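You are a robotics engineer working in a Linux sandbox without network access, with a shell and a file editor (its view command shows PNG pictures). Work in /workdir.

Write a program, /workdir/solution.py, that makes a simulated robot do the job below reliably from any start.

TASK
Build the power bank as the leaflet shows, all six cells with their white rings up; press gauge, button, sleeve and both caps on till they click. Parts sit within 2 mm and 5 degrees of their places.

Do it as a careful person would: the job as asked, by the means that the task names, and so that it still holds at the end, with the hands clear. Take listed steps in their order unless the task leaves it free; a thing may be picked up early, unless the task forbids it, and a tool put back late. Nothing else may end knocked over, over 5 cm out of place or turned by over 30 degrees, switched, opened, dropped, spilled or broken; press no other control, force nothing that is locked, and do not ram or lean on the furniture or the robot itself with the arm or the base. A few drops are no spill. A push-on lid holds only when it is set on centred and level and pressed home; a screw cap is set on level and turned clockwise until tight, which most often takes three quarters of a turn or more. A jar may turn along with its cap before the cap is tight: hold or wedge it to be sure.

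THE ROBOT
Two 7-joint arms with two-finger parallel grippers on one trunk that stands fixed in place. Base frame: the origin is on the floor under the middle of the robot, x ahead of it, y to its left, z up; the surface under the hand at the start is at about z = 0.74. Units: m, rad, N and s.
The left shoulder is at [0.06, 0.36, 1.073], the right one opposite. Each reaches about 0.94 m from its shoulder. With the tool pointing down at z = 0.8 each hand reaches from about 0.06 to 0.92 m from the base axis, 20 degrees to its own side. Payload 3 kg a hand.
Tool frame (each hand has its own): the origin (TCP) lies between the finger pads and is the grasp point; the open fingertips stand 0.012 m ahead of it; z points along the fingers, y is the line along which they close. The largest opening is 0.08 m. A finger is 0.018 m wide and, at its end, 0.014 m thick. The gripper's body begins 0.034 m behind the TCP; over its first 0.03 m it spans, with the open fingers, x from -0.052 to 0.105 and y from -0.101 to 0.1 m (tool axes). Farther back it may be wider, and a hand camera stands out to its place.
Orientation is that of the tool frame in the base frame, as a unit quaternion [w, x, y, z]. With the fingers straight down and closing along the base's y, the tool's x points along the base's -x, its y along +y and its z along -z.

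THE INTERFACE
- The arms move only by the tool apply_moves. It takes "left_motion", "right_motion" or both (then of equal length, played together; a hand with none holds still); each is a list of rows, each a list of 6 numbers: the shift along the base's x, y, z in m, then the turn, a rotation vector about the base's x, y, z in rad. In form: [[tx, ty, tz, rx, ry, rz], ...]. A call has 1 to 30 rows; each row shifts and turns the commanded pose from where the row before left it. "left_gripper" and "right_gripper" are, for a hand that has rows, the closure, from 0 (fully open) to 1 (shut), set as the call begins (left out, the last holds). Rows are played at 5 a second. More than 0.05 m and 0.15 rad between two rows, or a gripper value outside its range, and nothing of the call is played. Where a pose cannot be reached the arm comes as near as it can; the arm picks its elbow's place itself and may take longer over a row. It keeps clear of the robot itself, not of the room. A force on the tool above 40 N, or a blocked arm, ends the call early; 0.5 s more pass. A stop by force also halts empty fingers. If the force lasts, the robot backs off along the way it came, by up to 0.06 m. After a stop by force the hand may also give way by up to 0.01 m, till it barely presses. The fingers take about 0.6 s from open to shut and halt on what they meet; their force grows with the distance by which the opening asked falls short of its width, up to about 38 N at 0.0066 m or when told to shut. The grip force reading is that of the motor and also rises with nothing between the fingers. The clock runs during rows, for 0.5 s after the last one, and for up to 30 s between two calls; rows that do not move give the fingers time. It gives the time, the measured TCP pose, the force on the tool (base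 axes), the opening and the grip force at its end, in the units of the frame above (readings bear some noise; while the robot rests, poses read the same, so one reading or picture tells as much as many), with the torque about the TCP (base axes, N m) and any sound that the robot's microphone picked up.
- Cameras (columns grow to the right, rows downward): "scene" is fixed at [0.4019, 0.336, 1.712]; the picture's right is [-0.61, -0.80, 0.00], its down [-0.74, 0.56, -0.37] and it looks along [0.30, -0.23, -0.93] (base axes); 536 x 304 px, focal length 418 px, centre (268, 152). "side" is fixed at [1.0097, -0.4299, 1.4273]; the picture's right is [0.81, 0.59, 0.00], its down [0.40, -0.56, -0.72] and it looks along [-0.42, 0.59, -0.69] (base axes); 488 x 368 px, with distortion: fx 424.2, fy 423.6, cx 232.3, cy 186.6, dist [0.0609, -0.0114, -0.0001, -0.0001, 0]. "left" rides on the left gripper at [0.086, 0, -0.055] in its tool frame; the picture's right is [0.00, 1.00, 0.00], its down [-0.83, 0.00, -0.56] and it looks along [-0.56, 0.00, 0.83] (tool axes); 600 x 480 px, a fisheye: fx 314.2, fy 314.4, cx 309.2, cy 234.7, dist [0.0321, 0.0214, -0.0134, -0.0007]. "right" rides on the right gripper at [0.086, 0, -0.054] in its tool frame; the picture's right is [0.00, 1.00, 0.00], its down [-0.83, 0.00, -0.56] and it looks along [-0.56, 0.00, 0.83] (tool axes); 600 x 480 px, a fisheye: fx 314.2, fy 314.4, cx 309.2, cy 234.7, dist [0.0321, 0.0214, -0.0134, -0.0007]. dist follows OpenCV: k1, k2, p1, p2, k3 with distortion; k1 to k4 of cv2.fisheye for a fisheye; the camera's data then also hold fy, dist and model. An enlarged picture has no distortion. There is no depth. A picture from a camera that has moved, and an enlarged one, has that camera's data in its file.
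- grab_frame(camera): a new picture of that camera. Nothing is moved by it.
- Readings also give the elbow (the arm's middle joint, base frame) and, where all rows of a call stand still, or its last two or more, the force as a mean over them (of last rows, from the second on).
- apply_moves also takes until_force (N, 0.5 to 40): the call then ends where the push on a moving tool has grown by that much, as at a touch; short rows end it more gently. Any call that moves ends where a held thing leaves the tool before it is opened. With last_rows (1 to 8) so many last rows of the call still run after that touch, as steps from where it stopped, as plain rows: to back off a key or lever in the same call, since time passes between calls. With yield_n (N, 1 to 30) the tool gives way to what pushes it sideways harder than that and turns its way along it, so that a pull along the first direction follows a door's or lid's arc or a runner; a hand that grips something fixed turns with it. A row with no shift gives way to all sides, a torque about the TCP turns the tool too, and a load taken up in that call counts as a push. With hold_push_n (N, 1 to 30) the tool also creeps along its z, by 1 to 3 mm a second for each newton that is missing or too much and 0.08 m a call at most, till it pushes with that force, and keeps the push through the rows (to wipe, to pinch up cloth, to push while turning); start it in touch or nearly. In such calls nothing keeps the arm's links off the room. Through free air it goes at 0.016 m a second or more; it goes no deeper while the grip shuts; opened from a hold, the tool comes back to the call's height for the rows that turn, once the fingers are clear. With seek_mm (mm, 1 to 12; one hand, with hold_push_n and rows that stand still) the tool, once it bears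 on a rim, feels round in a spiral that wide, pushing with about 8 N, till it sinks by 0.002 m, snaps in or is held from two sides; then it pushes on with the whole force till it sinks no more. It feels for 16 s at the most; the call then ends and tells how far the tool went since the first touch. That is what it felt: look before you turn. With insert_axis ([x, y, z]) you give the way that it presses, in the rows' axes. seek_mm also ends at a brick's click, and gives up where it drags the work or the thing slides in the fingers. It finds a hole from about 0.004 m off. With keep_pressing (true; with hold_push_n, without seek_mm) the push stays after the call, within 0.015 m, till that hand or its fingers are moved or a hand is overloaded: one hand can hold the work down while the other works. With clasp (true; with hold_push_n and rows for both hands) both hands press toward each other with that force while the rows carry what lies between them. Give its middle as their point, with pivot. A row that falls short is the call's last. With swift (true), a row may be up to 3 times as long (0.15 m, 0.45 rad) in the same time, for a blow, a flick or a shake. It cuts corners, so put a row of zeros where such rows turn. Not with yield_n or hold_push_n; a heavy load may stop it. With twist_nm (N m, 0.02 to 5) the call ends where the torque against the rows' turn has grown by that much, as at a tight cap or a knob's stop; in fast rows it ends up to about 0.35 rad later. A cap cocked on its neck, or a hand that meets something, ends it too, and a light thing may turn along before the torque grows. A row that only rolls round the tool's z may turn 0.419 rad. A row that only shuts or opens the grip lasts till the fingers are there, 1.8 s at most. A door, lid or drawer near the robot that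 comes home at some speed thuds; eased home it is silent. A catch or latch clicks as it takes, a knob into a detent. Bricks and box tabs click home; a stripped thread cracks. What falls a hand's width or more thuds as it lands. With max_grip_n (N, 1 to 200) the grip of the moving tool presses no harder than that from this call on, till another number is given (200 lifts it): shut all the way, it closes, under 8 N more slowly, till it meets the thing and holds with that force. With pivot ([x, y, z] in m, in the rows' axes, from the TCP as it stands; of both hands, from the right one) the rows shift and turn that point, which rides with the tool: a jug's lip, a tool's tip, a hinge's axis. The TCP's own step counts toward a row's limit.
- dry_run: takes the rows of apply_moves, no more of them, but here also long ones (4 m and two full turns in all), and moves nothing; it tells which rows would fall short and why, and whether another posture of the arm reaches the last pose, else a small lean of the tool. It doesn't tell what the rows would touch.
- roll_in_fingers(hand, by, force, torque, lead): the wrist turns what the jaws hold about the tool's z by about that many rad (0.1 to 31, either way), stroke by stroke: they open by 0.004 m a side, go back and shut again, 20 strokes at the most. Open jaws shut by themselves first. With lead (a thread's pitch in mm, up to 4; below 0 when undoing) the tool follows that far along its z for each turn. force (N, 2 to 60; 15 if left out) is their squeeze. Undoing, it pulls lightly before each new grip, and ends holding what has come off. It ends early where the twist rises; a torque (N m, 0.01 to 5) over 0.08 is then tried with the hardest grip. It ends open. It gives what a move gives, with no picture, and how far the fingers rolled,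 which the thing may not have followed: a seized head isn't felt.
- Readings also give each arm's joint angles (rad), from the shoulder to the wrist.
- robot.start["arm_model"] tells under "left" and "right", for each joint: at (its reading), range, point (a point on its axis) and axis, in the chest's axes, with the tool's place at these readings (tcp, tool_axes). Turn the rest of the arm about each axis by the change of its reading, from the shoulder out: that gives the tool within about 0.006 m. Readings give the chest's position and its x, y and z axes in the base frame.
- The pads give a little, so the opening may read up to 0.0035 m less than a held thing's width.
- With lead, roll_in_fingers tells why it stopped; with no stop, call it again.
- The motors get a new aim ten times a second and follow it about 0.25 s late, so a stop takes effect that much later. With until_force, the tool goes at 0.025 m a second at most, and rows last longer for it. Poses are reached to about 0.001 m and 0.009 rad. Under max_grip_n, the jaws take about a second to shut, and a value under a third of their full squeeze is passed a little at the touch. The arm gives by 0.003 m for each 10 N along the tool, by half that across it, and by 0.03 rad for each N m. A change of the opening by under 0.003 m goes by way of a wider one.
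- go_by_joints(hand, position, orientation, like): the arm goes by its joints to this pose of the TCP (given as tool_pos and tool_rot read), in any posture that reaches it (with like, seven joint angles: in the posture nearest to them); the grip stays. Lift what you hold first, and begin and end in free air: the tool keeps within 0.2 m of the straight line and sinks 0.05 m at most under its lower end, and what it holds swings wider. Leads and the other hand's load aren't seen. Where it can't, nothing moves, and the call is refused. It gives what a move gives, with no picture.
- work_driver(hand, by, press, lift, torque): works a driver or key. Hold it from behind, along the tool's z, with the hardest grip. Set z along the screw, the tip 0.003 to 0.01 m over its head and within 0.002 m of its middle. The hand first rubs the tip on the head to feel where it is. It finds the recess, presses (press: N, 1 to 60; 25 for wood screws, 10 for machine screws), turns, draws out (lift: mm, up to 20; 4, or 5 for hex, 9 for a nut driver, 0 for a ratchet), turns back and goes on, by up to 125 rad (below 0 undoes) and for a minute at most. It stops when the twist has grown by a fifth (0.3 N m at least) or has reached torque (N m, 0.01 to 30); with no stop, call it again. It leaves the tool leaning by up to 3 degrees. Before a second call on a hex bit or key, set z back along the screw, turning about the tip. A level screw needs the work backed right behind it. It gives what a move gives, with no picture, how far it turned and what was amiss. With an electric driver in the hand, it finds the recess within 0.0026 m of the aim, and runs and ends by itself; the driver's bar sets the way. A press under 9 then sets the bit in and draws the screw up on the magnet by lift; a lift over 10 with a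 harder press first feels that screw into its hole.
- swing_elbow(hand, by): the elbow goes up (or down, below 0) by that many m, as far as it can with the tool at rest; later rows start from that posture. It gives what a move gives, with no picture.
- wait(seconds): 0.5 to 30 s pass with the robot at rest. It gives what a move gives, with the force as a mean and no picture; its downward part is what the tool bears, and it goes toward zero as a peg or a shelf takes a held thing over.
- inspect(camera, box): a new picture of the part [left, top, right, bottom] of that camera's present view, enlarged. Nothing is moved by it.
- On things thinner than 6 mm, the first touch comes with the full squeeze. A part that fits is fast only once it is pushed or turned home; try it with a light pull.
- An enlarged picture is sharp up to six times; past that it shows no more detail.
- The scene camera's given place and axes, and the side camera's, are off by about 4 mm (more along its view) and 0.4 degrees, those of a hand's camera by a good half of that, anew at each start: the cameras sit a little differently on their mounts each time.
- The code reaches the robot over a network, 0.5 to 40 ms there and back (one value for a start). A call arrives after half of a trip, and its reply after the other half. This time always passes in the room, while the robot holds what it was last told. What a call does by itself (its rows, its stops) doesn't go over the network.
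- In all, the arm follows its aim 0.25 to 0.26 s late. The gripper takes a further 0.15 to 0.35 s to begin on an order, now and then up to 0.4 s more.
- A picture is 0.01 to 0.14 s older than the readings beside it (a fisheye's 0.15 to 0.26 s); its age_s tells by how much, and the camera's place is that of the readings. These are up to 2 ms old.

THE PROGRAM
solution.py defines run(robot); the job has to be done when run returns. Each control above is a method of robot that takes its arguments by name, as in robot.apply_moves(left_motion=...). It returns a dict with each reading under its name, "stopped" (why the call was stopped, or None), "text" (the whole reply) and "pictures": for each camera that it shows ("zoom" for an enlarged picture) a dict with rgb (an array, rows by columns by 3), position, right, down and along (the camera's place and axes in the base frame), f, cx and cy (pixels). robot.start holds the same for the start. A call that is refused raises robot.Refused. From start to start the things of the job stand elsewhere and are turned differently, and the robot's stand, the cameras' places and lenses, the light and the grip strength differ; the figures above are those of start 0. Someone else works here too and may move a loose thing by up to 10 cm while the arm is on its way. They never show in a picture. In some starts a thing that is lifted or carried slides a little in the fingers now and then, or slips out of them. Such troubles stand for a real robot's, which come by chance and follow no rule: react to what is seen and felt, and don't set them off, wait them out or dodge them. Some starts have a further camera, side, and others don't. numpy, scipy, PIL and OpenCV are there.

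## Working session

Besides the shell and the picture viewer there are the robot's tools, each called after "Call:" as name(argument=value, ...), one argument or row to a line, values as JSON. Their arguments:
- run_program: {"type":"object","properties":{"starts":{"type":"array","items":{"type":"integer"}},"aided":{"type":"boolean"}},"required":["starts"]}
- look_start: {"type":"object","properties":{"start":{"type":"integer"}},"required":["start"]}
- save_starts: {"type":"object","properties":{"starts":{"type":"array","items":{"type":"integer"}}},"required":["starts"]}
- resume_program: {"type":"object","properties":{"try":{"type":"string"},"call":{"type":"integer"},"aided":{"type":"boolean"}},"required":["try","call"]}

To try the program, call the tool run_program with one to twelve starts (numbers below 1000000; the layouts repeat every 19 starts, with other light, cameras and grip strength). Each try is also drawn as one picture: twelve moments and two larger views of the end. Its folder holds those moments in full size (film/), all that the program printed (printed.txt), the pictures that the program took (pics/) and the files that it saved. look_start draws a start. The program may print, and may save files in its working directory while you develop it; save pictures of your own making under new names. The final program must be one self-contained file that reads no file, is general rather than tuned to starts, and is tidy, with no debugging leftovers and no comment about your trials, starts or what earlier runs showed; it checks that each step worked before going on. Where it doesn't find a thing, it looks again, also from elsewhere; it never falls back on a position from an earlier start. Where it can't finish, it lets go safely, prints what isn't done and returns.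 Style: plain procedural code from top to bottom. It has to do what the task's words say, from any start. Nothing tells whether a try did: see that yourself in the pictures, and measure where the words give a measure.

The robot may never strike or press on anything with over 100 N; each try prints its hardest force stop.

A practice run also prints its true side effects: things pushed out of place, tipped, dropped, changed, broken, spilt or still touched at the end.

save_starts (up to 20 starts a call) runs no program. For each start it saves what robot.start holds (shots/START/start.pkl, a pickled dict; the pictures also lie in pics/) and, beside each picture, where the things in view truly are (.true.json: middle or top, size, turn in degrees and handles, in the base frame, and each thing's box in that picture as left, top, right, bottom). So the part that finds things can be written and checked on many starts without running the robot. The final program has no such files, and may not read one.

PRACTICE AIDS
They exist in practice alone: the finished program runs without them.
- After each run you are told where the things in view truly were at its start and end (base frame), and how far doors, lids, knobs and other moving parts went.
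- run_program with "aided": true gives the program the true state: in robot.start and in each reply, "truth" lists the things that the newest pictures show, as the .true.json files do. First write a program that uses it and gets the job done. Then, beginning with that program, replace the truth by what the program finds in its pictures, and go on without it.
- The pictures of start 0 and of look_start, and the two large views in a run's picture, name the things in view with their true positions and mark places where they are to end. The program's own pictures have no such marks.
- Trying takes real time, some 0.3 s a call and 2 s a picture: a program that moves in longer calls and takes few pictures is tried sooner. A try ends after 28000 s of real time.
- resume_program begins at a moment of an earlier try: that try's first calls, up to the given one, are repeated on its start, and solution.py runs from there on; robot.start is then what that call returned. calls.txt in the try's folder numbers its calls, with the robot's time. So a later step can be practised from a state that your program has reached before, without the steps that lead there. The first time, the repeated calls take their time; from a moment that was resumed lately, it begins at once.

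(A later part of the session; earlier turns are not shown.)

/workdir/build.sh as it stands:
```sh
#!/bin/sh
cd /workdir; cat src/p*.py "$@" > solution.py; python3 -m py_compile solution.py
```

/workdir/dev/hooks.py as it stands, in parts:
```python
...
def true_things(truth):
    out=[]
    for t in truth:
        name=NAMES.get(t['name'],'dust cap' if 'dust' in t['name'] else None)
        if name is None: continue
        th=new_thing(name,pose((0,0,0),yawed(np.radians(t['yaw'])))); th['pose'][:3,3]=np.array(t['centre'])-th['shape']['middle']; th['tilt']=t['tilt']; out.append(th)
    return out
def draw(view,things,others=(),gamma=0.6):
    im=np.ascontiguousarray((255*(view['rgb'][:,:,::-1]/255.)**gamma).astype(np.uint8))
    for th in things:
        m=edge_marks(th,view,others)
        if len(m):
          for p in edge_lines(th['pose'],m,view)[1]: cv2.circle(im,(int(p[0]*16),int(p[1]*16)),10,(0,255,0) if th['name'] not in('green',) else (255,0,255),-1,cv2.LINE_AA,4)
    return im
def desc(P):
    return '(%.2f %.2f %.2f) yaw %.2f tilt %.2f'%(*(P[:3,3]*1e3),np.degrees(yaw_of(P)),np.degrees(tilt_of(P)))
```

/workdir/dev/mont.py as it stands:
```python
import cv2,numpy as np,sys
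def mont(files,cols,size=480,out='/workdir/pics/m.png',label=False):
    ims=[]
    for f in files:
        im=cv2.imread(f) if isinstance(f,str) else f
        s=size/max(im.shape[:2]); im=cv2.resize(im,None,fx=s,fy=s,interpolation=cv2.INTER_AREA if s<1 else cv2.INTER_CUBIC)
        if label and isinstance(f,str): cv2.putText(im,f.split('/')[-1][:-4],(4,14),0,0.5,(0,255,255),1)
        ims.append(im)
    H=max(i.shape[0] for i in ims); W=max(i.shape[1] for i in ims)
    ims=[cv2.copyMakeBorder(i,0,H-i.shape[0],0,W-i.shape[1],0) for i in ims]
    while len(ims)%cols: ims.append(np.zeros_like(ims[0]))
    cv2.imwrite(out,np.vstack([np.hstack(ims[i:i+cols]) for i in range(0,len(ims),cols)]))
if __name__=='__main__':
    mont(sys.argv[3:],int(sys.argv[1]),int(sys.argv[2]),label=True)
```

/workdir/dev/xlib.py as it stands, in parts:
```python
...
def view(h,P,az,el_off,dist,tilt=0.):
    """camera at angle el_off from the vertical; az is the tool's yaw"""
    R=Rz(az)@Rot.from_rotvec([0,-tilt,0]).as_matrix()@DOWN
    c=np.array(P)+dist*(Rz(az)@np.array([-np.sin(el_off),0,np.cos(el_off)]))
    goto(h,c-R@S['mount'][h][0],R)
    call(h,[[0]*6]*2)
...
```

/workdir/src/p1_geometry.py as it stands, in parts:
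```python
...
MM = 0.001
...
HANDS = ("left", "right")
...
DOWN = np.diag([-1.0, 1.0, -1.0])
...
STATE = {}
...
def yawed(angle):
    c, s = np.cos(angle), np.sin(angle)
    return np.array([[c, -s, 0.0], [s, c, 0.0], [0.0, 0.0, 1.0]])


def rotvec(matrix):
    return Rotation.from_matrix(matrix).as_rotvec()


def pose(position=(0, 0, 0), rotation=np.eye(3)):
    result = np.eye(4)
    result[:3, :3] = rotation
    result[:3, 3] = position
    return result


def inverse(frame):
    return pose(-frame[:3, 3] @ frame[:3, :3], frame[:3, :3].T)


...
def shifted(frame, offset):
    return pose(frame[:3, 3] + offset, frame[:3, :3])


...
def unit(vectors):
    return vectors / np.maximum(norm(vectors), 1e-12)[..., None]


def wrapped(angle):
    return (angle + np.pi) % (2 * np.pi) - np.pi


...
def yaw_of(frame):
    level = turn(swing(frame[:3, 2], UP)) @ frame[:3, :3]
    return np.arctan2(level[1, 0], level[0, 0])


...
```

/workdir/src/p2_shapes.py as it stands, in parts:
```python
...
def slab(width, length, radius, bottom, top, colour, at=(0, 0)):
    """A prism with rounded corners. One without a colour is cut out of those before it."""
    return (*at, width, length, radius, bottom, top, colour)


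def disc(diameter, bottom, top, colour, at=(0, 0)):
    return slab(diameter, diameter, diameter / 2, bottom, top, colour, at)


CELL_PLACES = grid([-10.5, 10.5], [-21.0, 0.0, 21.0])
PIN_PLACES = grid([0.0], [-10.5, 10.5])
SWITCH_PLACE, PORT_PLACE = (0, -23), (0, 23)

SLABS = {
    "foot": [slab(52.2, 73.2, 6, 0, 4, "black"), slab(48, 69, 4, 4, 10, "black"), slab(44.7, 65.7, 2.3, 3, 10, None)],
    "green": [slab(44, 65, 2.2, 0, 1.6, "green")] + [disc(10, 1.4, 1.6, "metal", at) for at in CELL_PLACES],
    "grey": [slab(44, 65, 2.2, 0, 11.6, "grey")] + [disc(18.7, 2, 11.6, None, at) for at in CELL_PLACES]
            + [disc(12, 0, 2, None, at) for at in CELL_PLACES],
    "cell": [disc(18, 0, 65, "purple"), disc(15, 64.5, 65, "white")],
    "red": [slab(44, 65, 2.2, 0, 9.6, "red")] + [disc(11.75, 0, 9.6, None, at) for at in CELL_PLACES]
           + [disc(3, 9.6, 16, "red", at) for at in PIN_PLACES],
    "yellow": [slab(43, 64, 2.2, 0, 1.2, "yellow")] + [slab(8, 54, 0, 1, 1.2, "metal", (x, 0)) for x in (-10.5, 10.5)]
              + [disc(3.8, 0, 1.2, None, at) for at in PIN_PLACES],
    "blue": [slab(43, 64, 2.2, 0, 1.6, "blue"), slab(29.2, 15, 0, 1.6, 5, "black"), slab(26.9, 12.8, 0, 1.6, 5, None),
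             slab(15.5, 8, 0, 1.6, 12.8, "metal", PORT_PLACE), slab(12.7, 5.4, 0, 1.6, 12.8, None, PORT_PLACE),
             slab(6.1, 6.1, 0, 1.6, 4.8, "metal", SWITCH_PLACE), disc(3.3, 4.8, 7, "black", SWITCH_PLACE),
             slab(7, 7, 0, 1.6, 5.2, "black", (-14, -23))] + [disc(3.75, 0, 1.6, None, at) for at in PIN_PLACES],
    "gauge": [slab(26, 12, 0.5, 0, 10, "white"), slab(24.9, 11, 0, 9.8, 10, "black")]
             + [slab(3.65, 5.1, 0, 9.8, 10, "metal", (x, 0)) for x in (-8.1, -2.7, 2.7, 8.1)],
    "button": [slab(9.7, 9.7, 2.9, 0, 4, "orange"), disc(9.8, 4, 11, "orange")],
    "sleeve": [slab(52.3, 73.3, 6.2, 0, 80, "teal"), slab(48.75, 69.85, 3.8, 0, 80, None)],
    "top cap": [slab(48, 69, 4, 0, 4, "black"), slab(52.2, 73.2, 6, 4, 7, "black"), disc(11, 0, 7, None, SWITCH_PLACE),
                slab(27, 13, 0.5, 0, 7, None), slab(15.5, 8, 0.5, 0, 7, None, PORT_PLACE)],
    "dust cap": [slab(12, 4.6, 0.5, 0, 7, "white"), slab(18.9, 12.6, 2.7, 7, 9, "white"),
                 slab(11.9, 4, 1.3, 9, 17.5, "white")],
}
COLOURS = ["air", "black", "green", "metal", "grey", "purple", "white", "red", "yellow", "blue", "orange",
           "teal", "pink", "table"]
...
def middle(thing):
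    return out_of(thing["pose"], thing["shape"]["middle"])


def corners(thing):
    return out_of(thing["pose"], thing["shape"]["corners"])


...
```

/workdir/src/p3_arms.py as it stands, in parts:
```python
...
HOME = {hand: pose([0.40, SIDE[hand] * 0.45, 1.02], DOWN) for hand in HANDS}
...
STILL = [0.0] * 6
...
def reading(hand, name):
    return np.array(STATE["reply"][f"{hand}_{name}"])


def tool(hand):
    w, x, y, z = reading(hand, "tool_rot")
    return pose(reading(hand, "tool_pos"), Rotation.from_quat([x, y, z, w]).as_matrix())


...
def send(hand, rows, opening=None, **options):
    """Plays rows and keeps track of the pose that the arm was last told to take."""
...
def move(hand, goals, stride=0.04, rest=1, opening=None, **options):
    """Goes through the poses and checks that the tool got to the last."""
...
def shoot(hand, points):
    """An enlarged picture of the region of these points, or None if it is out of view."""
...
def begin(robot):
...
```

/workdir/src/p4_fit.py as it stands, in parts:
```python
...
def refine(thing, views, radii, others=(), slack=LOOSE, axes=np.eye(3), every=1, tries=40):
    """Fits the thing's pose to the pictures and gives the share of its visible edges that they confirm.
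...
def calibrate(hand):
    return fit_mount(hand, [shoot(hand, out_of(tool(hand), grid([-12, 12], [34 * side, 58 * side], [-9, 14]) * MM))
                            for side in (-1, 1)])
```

View /workdir/pics/m.png

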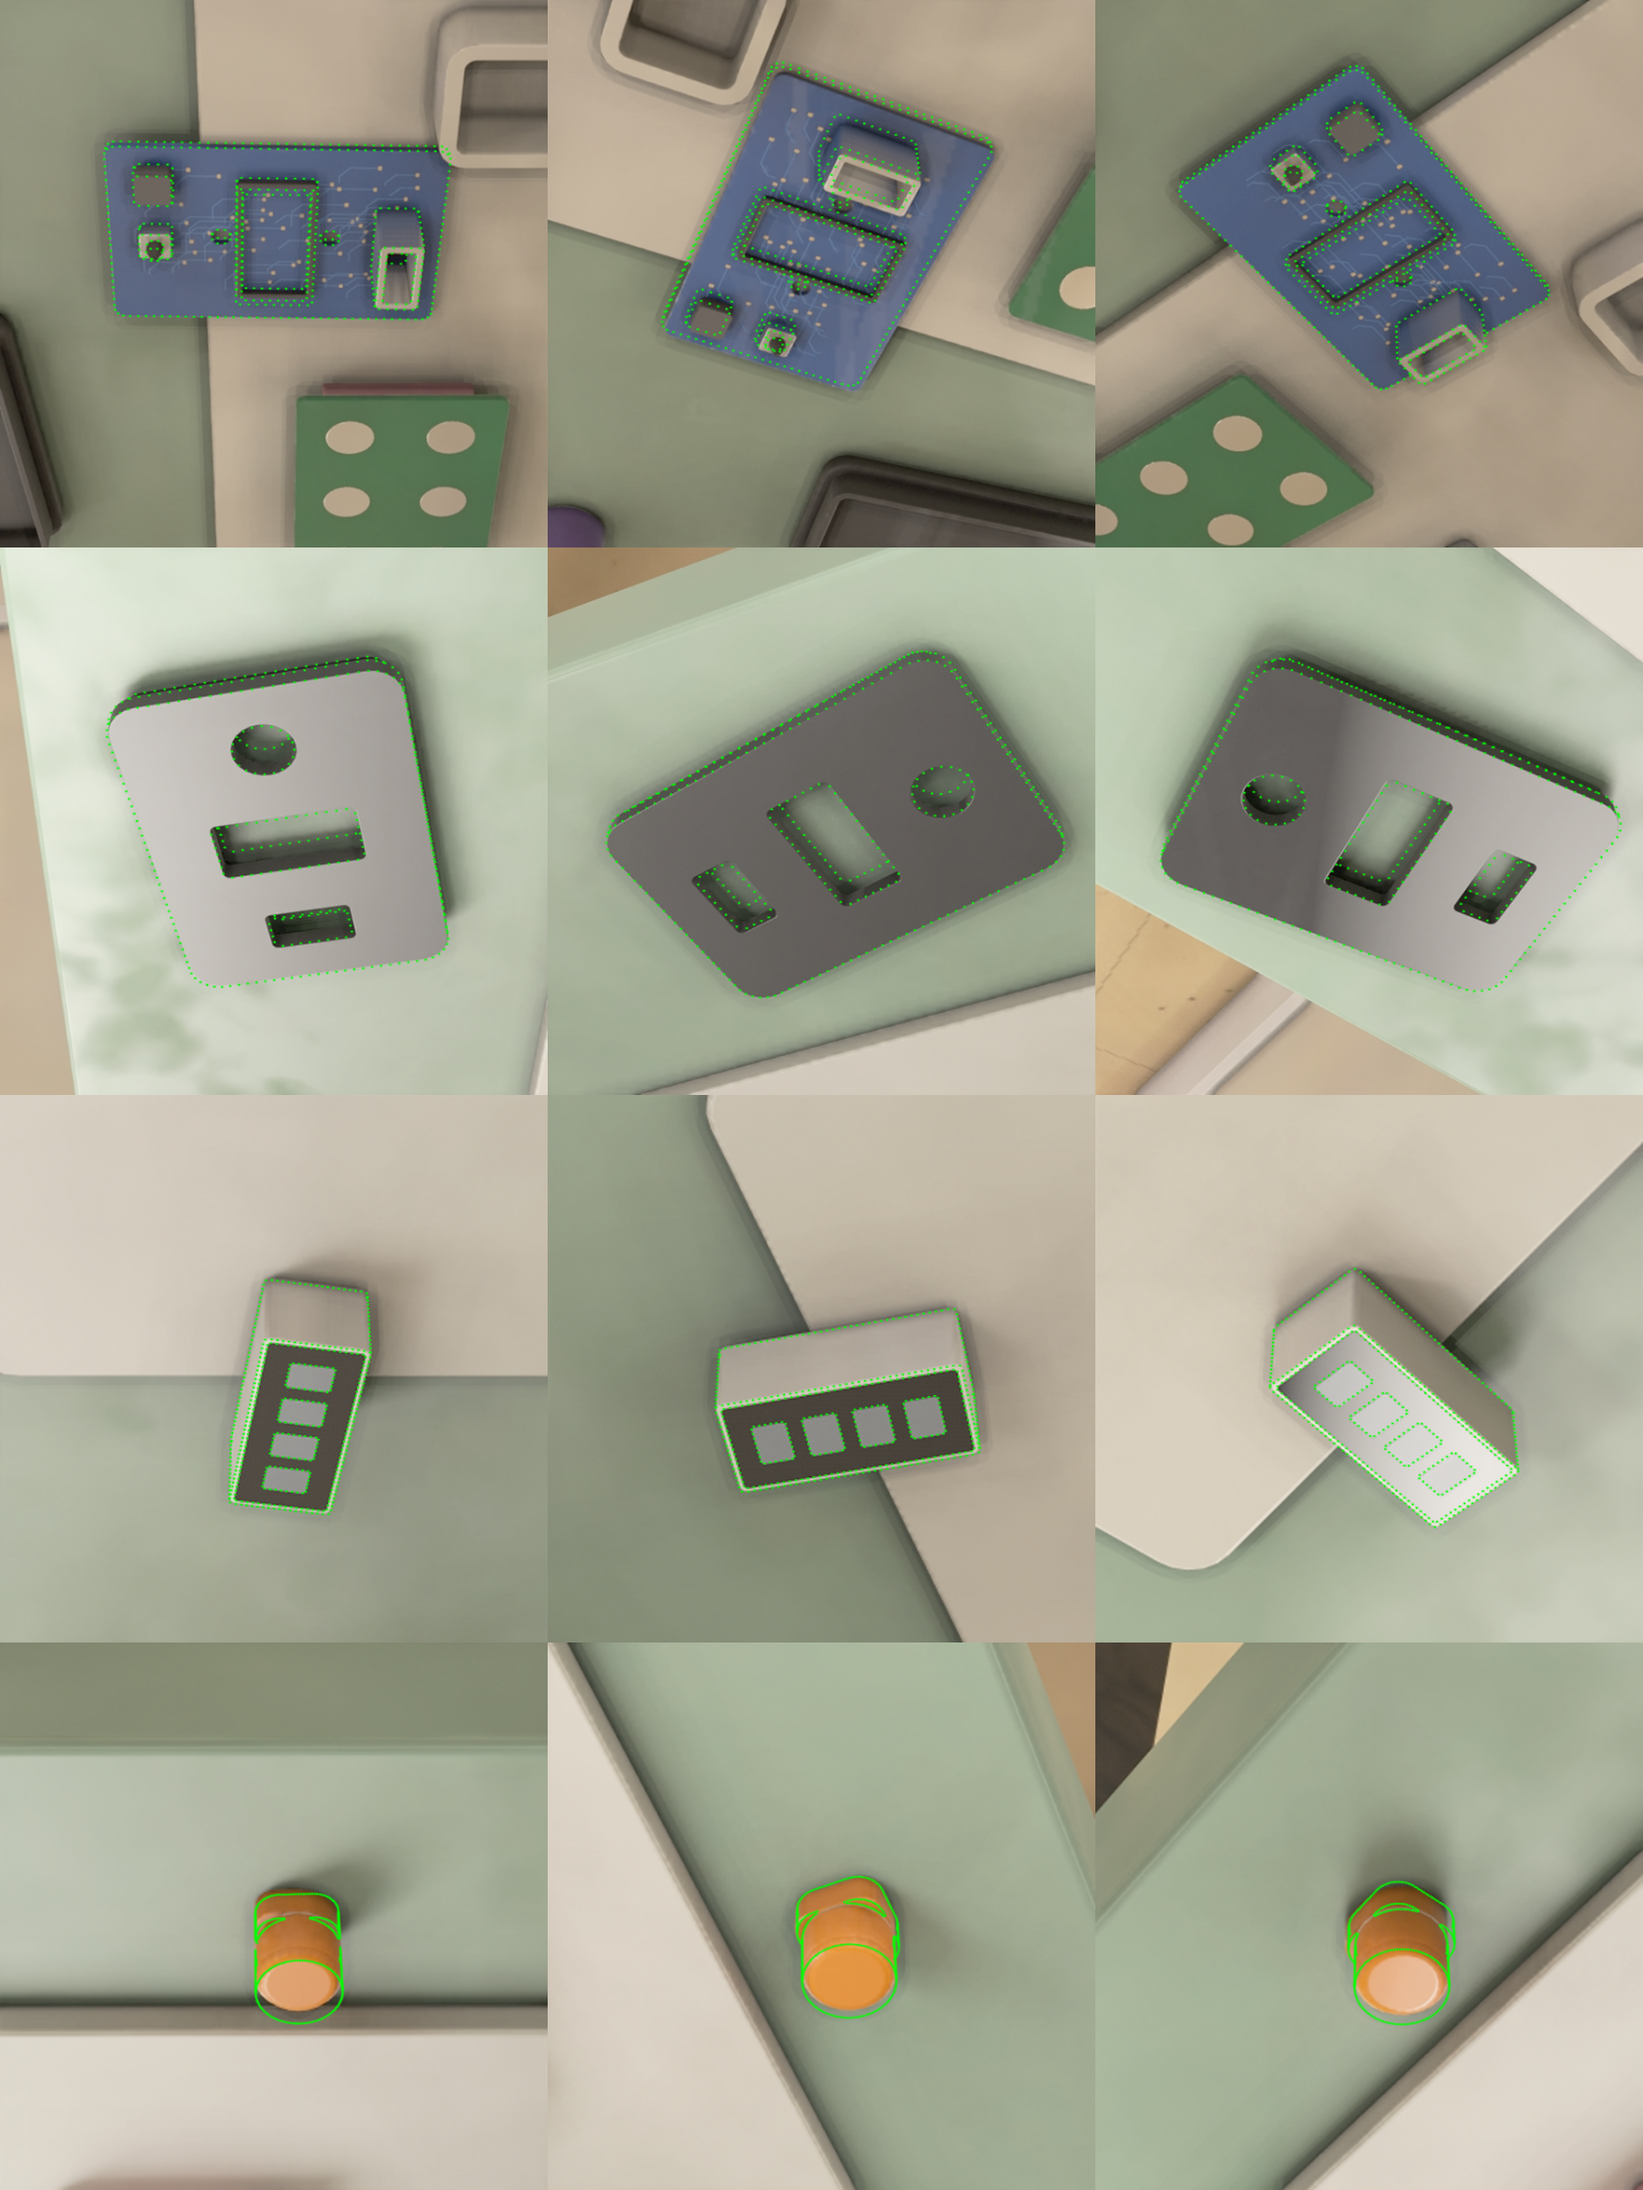

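```bash
cd /workdir && python3 - <<'E'
s=open('src/p2_shapes.py').read()
a=s.index('SLABS = {'); b=s.index('COLOURS = [')
s=s[:a]+'''SLABS = {
    "foot": [slab(52.2, 73.2, 6, 0, 4, "black"), slab(48, 69, 4, 4, 10, "black"), slab(44.7, 65.7, 2.3, 3, 10, None)],
    "green": [slab(44, 65, 2.2, 0, 1.6, "green")] + [disc(10, 1.6, 1.9, "metal", at) for at in CELL_PLACES],
    "grey": [slab(44, 65, 2.2, 0, 11.6, "grey")] + [disc(18.8, 2, 11.6, None, at) for at in CELL_PLACES]
            + [disc(12, 0, 2, None, at) for at in CELL_PLACES],
    "cell": [disc(18, 0, 65, "purple"), disc(15, 64.5, 65, "white")],
    "red": [slab(44, 65, 2.2, 0, 9.6, "red")] + [disc(18.8, 0, 8, None, at) for at in CELL_PLACES]
           + [disc(12, 8, 9.6, None, at) for at in CELL_PLACES] + [disc(2.9, 9.6, 15.2, "red", at) for at in PIN_PLACES],
    "yellow": [slab(43, 64, 2.2, 0, 1.1, "yellow")] + [slab(8, 54, 0, 1.1, 1.2, "metal", (x, 0)) for x in (-10.5, 10.5)]
              + [disc(3.8, 0, 1.1, None, at) for at in PIN_PLACES],
    "blue": [slab(43, 64, 2.2, 0, 1.6, "blue"), slab(29.1, 15.1, 0, 1.6, 4.8, "blue"), slab(26.7, 12.7, 0, 1.6, 4.8, None),
             slab(15.4, 8, 0, 1.6, 12.7, "metal", PORT_PLACE), slab(12.8, 5.4, 0, 1.6, 12.7, None, PORT_PLACE),
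             slab(6, 6, 0, 1.6, 4.6, "metal", SWITCH_PLACE), disc(3.4, 4.6, 6, "black", SWITCH_PLACE),
             slab(7, 7, 0, 1.6, 5.1, "black", (-14, -23))] + [disc(3.8, 0, 1.6, None, at) for at in PIN_PLACES],
    "gauge": [slab(26, 12, 0.5, 0, 10, "white"), slab(25, 11, 0, 9.8, 10, "black")]
             + [slab(3.6, 5, 0, 9.8, 10, "metal", (x, 0)) for x in (-8.1, -2.7, 2.7, 8.1)],
    "button": [slab(9.9, 9.9, 2.9, 0, 4, "orange"), disc(9.9, 4, 10, "orange"), disc(8.6, 10, 10.6, "orange")],
    "sleeve": [slab(52.3, 73.3, 6.2, 0, 80, "teal"), slab(48.75, 69.85, 3.8, 0, 80, None)],
    "top cap": [slab(48, 69, 4, 0, 4, "black"), slab(52.2, 73.2, 6, 4, 7, "black"), disc(11.4, 0, 7, None, SWITCH_PLACE),
                slab(27.4, 13.4, 1, 0, 7, None), slab(16.7, 9.3, 1, 0, 7, None, PORT_PLACE)],
    "dust cap": [slab(12, 4.6, 0.5, 0, 7, "white"), slab(18.9, 12.6, 2.7, 7, 9, "white"),
                 slab(11.9, 4, 1.3, 9, 17.5, "white")],
}
'''+s[b:]
open('src/p2_shapes.py','w').write(s)
E
cat > dev/x1.py <<'E'

LOG=[]
def log(*a):
    with open('log.txt','a') as f: print(*a,file=f)
def save(tag,view,things=(),others=()):
    n=len(LOG); LOG.append(tag)
    cv2.imwrite('%02d_%s.png'%(n,tag),draw(view,things,others)[:,:,::1])
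    pickle.dump(dict(view={k:v for k,v in view.items() if k!='pyramid'},mount=STATE['mount'],given=STATE['given_mount'],poses=[(t['name'],t['pose']) for t in things]),open('%02d_%s.pkl'%(n,tag),'wb'))
def snap(h,th,grow=6*MM):
    c=corners(th); return shoot(h,c+grow*unit(c-middle(th)))
def above(h,th,T,d=0.17,off=0.22):
    R=T[:3,:3]; return pose(middle(th)+d*R@[np.sin(off),0,-np.cos(off)]-R@STATE['mount'][h][:3,3],R)
def state(h,tag=''):
    r=STATE['reply']; log(tag,desc(tool(h)@pose((0,0,0),DOWN)),'F',reading(h,'contact_force'),'T',reading(h,'torque'),'gap',r[h+'_finger_gap'],r[h+'_finger_force'],'t',r['time'],'stop',r['stopped'],'|',[l for l in r['text'].split('\n') if not l.startswith(('left_','right_','time','chest','truth','left joints','right joints'))])
def settle(h,goal,tol=(.25,.25,.3),ytol=0.006,n=16):
    for k in range(n):
        now=tool(h); e=goal[:3,3]-now[:3,3]; w=rotvec(goal[:3,:3]@now[:3,:3].T)
        if (np.abs(e)<np.array(tol)*MM).all() and abs(w[2])<ytol: break
        send(h,[np.r_[e,w]*0.6,STILL])
    log('settle',k,e*1e3,w*1e3)
def grip_pose(x,y,tip,yaw):
    return pose([x*MM,y*MM,(tip+12)*MM],yawed(yaw)@DOWN)
def nearest_yaw(P,G,sym,want):
    c=[P@pose((0,0,0),yawed(k*2*np.pi/sym))@G for k in range(sym)]
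    return min(c,key=lambda T:abs(wrapped(yaw_of(T@pose((0,0,0),DOWN))-want)))
def two_views(h,th,T,hover,others=(),held=None,g=None,d=0.17,opening=None,rad=(5,3,1.5,.7),slack=[3*MM,3*MM,2*MM,.02,.02,.05]):
    A=above(h,th,T,d); move(h,[shifted(tool(h),[0,0,max(0,A[2,3]-tool(h)[2,3])]),A],rest=2,opening=opening); va=snap(h,th,8*MM)
    sa=refine(th,[va],rad,others,slack=slack,tries=100); Pa=th['pose']
    return va,sa
def pick(h,th,G,width,want=-0.3,sym=2,force=None,others=(),lift=.11,hover=.012,d=.19):
    T=nearest_yaw(th['pose'],G,sym,want); va,sa=two_views(h,th,T,hover,others,opening=min(.08,width+12*MM),d=d); Pa=th['pose']
    T=nearest_yaw(th['pose'],G,sym,want); T2=shifted(T,[0,0,hover]); move(h,[shifted(T,[0,0,tool(h)[2,3]-T[2,3]]),T2],rest=2); vb=snap(h,th)
    sc=refine(th,[va,vb],(2,1,.5,.3),others,slack=[2*MM,2*MM,2*MM,.01,.01,.03]); b=dict(th); sb=refine(b,[vb],(.7,.3),others)
    log('pick',th['name'],'%.2f %.2f %.2f'%(sa,sc,sb),desc(Pa),'|',desc(th['pose']),'|',desc(b['pose'])); save('pick',vb,[th],others)
    T=nearest_yaw(th['pose'],G,sym,want); move(h,[shifted(T,[0,0,.001])],stride=.006)
    settle(h,T,(.7,.7,.3),0.01); state(h,'before grip')
    send(h,[STILL]*6,opening=0,max_grip_n=force or 200); state(h,'gripped'); grip=inverse(tool(h))@th['pose']
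    move(h,[shifted(T,[0,0,.02])],stride=.01,rest=2)
    grip[1,3]=0; th['pose']=tool(h)@grip
    v=snap(h,th); sc=refine(th,[v],(2,1,.5,.3),slack=[1*MM,.3*MM,.3*MM,.02,.05,.03],axes=tool(h)[:3,:3]); save('held',v,[th])
    g2=inverse(v['tool'])@th['pose']; log('held %.2f'%sc,grip[:3,3]*1e3,g2[:3,3]*1e3,rotvec(g2[:3,:3]@grip[:3,:3].T)*1e3)
    move(h,[shifted(T,[0,0,lift])])
    return g2
def aim_at(h,th,g,base,seat,hover,others=(),sym=2,want=-0.3,d=.19):
    goal=lambda: nearest_yaw(base['pose']@seat,inverse(g),sym,want)
    va,sa=two_views(h,base,goal(),hover,others,d=d,slack=[3*MM,3*MM,1*MM,.005,.005,.05]); Pa=base['pose']; save('above',va,[base],others)
    T=goal(); move(h,[shifted(T,[0,0,tool(h)[2,3]-T[2,3]]),shifted(T,[0,0,hover])],rest=2); th['pose']=tool(h)@g
    c=np.vstack([corners(th),corners(base)]); vb=shoot(h,c+6*MM*unit(c-c.mean(0))); th['pose']=vb['tool']@g
    sh=refine(th,[vb],(1.5,.7,.3),slack=[.5*MM,.3*MM,.3*MM,.01,.02,.01],axes=tool(h)[:3,:3]); g2=inverse(vb['tool'])@th['pose']
    sc=refine(base,[va,vb],(1.5,.7,.3),[th,*others],slack=[1*MM,1*MM,1*MM,.005,.005,.02]); b=dict(base); sb=refine(b,[vb],(.7,.3),[th,*others],slack=[1*MM,1*MM,.1*MM,.002,.002,.02])
    log('aim',base['name'],'%.2f %.2f %.2f'%(sa,sc,sb),desc(Pa),'|',desc(base['pose']),'|',desc(b['pose']),'held %.2f'%sh,(g2[:3,3]-g[:3,3])*1e3); save('hover',vb,[base,th],[base,th,*others])
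    g[:]=g2
    return goal()
def keep(**k):
    pickle.dump(dict(mount=STATE['mount'],given=STATE['given_mount'],**k),open('state.pkl','wb'))
def check(h,th,P,others,T,d=.17):
    th['pose']=P; va,sa=two_views(h,th,T,0,others,d=d,opening=.08); move(h,[above(h,th,T,d,.75)],rest=2); vb=snap(h,th)
    sc=refine(th,[va,vb],(2,1,.5),others); log('check',th['name'],'%.2f'%sc,desc(th['pose']),'rel',desc(inverse(P)@th['pose'])); save('check',vb,[th],others)
E
cat > dev/e7.py <<'E'
def run(robot):
    begin(robot); h='left'; W=true_things(robot.start['truth']); T={t['name']:t for t in W}
    for k in HANDS: move(k,[HOME[k]],rest=2); log('cal',calibrate(k))
    foot,green,grey=T['foot'],T['green'],T['grey']
    g=pick(h,green,grip_pose(0,0,-0.3,np.pi/2),44*MM)
    goal=aim_at(h,green,g,foot,pose([0,0,10.9*MM]),.012)
    keep(g=g,goal=goal,poses=[(t['name'],t['pose']) for t in W])
    settle(h,goal,(.2,.2,.6)); state(h,'at'); v=snap(h,foot); save('at',v)
    send(h,[STILL]*5,opening=52*MM); state(h,'open')
    check(h,green,foot['pose']@pose([0,0,3*MM]),[foot],goal)
    g=pick(h,grey,grip_pose(0,0,7,np.pi/2),44*MM)
    goal=aim_at(h,grey,g,foot,pose([0,0,10*MM]),.008,[green])
    keep(g=g,goal=goal,poses=[(t['name'],t['pose']) for t in W])
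    settle(h,shifted(goal,[0,0,1.5*MM]),(.2,.2,.6)); state(h,'at'); v=snap(h,foot); save('at',v)
    send(h,[[0,0,-1*MM,0,0,0]]*10,until_force=4); state(h,'down'); log((tool(h)[:3,3]-goal[:3,3])*1e3); save('down',snap(h,foot))
    send(h,[STILL]*5,opening=52*MM); state(h,'open')
    check(h,grey,foot['pose']@pose([0,0,4.9*MM]),[foot],goal)
E
./build.sh dev/hooks.py dev/x1.py dev/e7.py
```

```text
(no output)
```

Call:
run_program(
  starts=[2],
  aided=true,
)

```text
start 2: the program ran to its end; ended at 72 s after 69 calls; force stops 0; side effects: none; picture: runs/011_start2/film.png
truly, at the start (base frame, m): case foot middle [0.779, 0.15, 0.745], turned -85.0 degrees; green contact board middle [0.785, 0.255, 0.755], turned -90.0 degrees; grey cell spacer middle [0.785, 0.332, 0.751], turned -90.0 degrees; red cell spacer middle [0.771, 0.42, 0.753], turned -137.0 degrees; round cell middle [0.693, 0.125, 0.772], turned -117.0 degrees; round cell middle [0.616, 0.478, 0.772], turned 15.0 degrees; round cell middle [0.87, 0.287, 0.77], turned -89.0 degrees; round cell middle [0.583, 0.226, 0.777], turned -101.0 degrees; round cell middle [0.795, 0.492, 0.772], turned 33.0 degrees; round cell middle [0.655, 0.334, 0.777], turned -95.0 degrees; yellow contact board middle [0.635, 0.045, 0.755], turned -90.0 degrees; blue power board middle [0.717, 0.229, 0.751], turned -1.0 degrees; charge gauge middle [0.838, -0.106, 0.75], turned 170.0 degrees; orange button middle [0.566, -0.016, 0.745], turned 91.0 degrees; case sleeve middle [0.734, -0.015, 0.785], turned -32.0 degrees; top cap middle [0.704, -0.201, 0.744], turned -78.0 degrees
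truly, at the end (base frame, m): case foot middle [0.78, 0.15, 0.745], turned -85.0 degrees; green contact board middle [0.779, 0.15, 0.745], turned -85.0 degrees; grey cell spacer middle [0.781, 0.151, 0.756], turned -85.0 degrees; red cell spacer middle [0.771, 0.42, 0.753], turned -137.0 degrees; round cell middle [0.693, 0.125, 0.772], turned -117.0 degrees; round cell middle [0.616, 0.478, 0.772], turned 15.0 degrees; round cell middle [0.87, 0.287, 0.77], turned -89.0 degrees; round cell middle [0.583, 0.226, 0.777], turned -101.0 degrees; round cell middle [0.795, 0.492, 0.772], turned 33.0 degrees; round cell middle [0.655, 0.334, 0.777], turned -95.0 degrees; yellow contact board middle [0.635, 0.045, 0.755], turned -90.0 degrees; blue power board middle [0.717, 0.229, 0.751], turned -1.0 degrees; charge gauge middle [0.838, -0.106, 0.75], turned 170.0 degrees; orange button middle [0.566, -0.016, 0.745], turned 91.0 degrees; case sleeve middle [0.734, -0.015, 0.785], turned -32.0 degrees; top cap middle [0.704, -0.201, 0.744], turned -78.0 degrees
```

```bash
cd /workdir && d=$(ls -d runs/*_start2 | tail -1); cat $d/log.txt; python3 dev/mont.py 5 400 $d/[0-9][0-9]_*.png; tail -2 $d/calls.txt
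```

```text
cal 0.7972815845720469
cal 0.9044476497729192
pick green 0.92 0.46 0.61 (786.28 255.78 752.91) yaw -89.96 tilt 0.54 | (786.22 255.74 753.37) yaw -89.92 tilt 0.45 | (786.06 255.30 753.57) yaw -89.98 tilt 0.37
settle 2 [0.03 0.23 0.07] [0.21 0.13 1.36]
before grip (786.10 255.50 765.00) yaw 0.00 tilt 0.46 F [0.9 0.3 0.2] T [ 0.01 -0.01  0.  ] gap 0.0561 0.0 t 15.2 stop None | []
gripped (786.10 255.60 765.00) yaw 0.00 tilt 0.46 F [0.6 0.  0.7] T [ 0.01 -0.01 -0.01] gap 0.0424 34.1 t 17.4 stop None | []
held 0.61 [-0.03  0.   11.63] [ 0.25  0.06 11.28] [-5.49 -0.51  2.26]
aim foot 0.66 0.46 0.26 (779.84 150.47 741.15) yaw -85.16 tilt 0.23 | (779.90 150.49 740.53) yaw -85.18 tilt 0.79 | (779.85 150.33 740.56) yaw -85.28 tilt 0.77 held 0.58 [-0.25 -0.02  0.22]
settle 15 [ 0.37  0.31 -0.77] [-1.62 -1.71 -2.15]
at (780.10 150.20 762.70) yaw 5.04 tilt 0.99 F [ 0.7 -0.4  0. ] T [ 0.   -0.03 -0.02] gap 0.0424 33.8 t 39.2 stop None | []
open (780.00 150.70 762.70) yaw 5.04 tilt 1.54 F [0.7 0.2 1.2] T [-0.02 -0.01 -0.01] gap 0.0524 0.0 t 41.2 stop None | []
check green 0.79 (779.76 150.49 743.63) yaw -85.37 tilt 0.25 rel (0.00 -0.10 0.11) yaw -0.19 tilt 0.84
pick grey 0.72 0.42 0.59 (785.55 331.71 745.62) yaw -89.98 tilt 0.08 | (785.65 331.73 745.22) yaw -89.98 tilt 0.29 | (785.30 332.00 745.51) yaw -90.00 tilt 0.05
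settle 2 [-0.05 -0.26 -0.28] [ 1.52 -5.09 -5.58]
before grip (785.60 332.00 764.50) yaw 0.34 tilt 0.11 F [-0.6  0.6  0.6] T [-0.03  0.03  0.01] gap 0.0557 0.1 t 52.9 stop None | []
gripped (785.60 331.90 764.60) yaw 0.34 tilt 0.11 F [ 0.  -0.3  0.4] T [-0.02 -0.03 -0.04] gap 0.0432 33.8 t 55.0 stop None | []
held 0.52 [-0.05  0.   19.38] [ 0.57  0.   19.17] [ 0.01  4.42 -5.47]
aim foot 0.67 0.55 0.39 (780.44 150.25 740.09) yaw -85.24 tilt 0.58 | (780.42 150.26 739.82) yaw -85.23 tilt 0.30 | (780.21 149.97 740.00) yaw -85.35 tilt 0.28 held 0.65 [ 0.05  0.01 -0.07]
settle 3 [-0.17 -0.06 -0.47] [-3.41 -1.8   1.42]
at (781.10 150.50 770.90) yaw 4.70 tilt 0.16 F [ 0.9 -0.9  0.5] T [0.01 0.02 0.01] gap 0.0432 33.7 t 64.9 stop None | []
down (781.80 150.00 769.20) yaw 4.59 tilt 0.16 F [-0.6 -0.6  0.1] T [-0.03 -0.01  0.02] gap 0.0432 34.3 t 66.7 stop stopped in row 6 (left hand): the force on the tool changed by as much as was asked; the commanded pose now lies on the row's line, as far along as the tool got | ["stopped in row 6 (left hand): the force on the tool changed by as much as was asked; the commanded pose now lies on the row's line, as far along as the tool got"]
[ 0.87 -0.44  0.27]
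open (781.80 150.30 769.20) yaw 4.59 tilt 0.16 F [ 0.   0.8 -0.6] T [0.   0.02 0.01] gap 0.0524 0.0 t 68.7 stop None | []
check grey 0.60 (781.72 150.88 750.67) yaw -85.40 tilt 0.04 rel (-0.46 1.38 5.95) yaw -0.18 tilt 0.26
68 72.3 s apply_moves
69 72.3 s inspect
```

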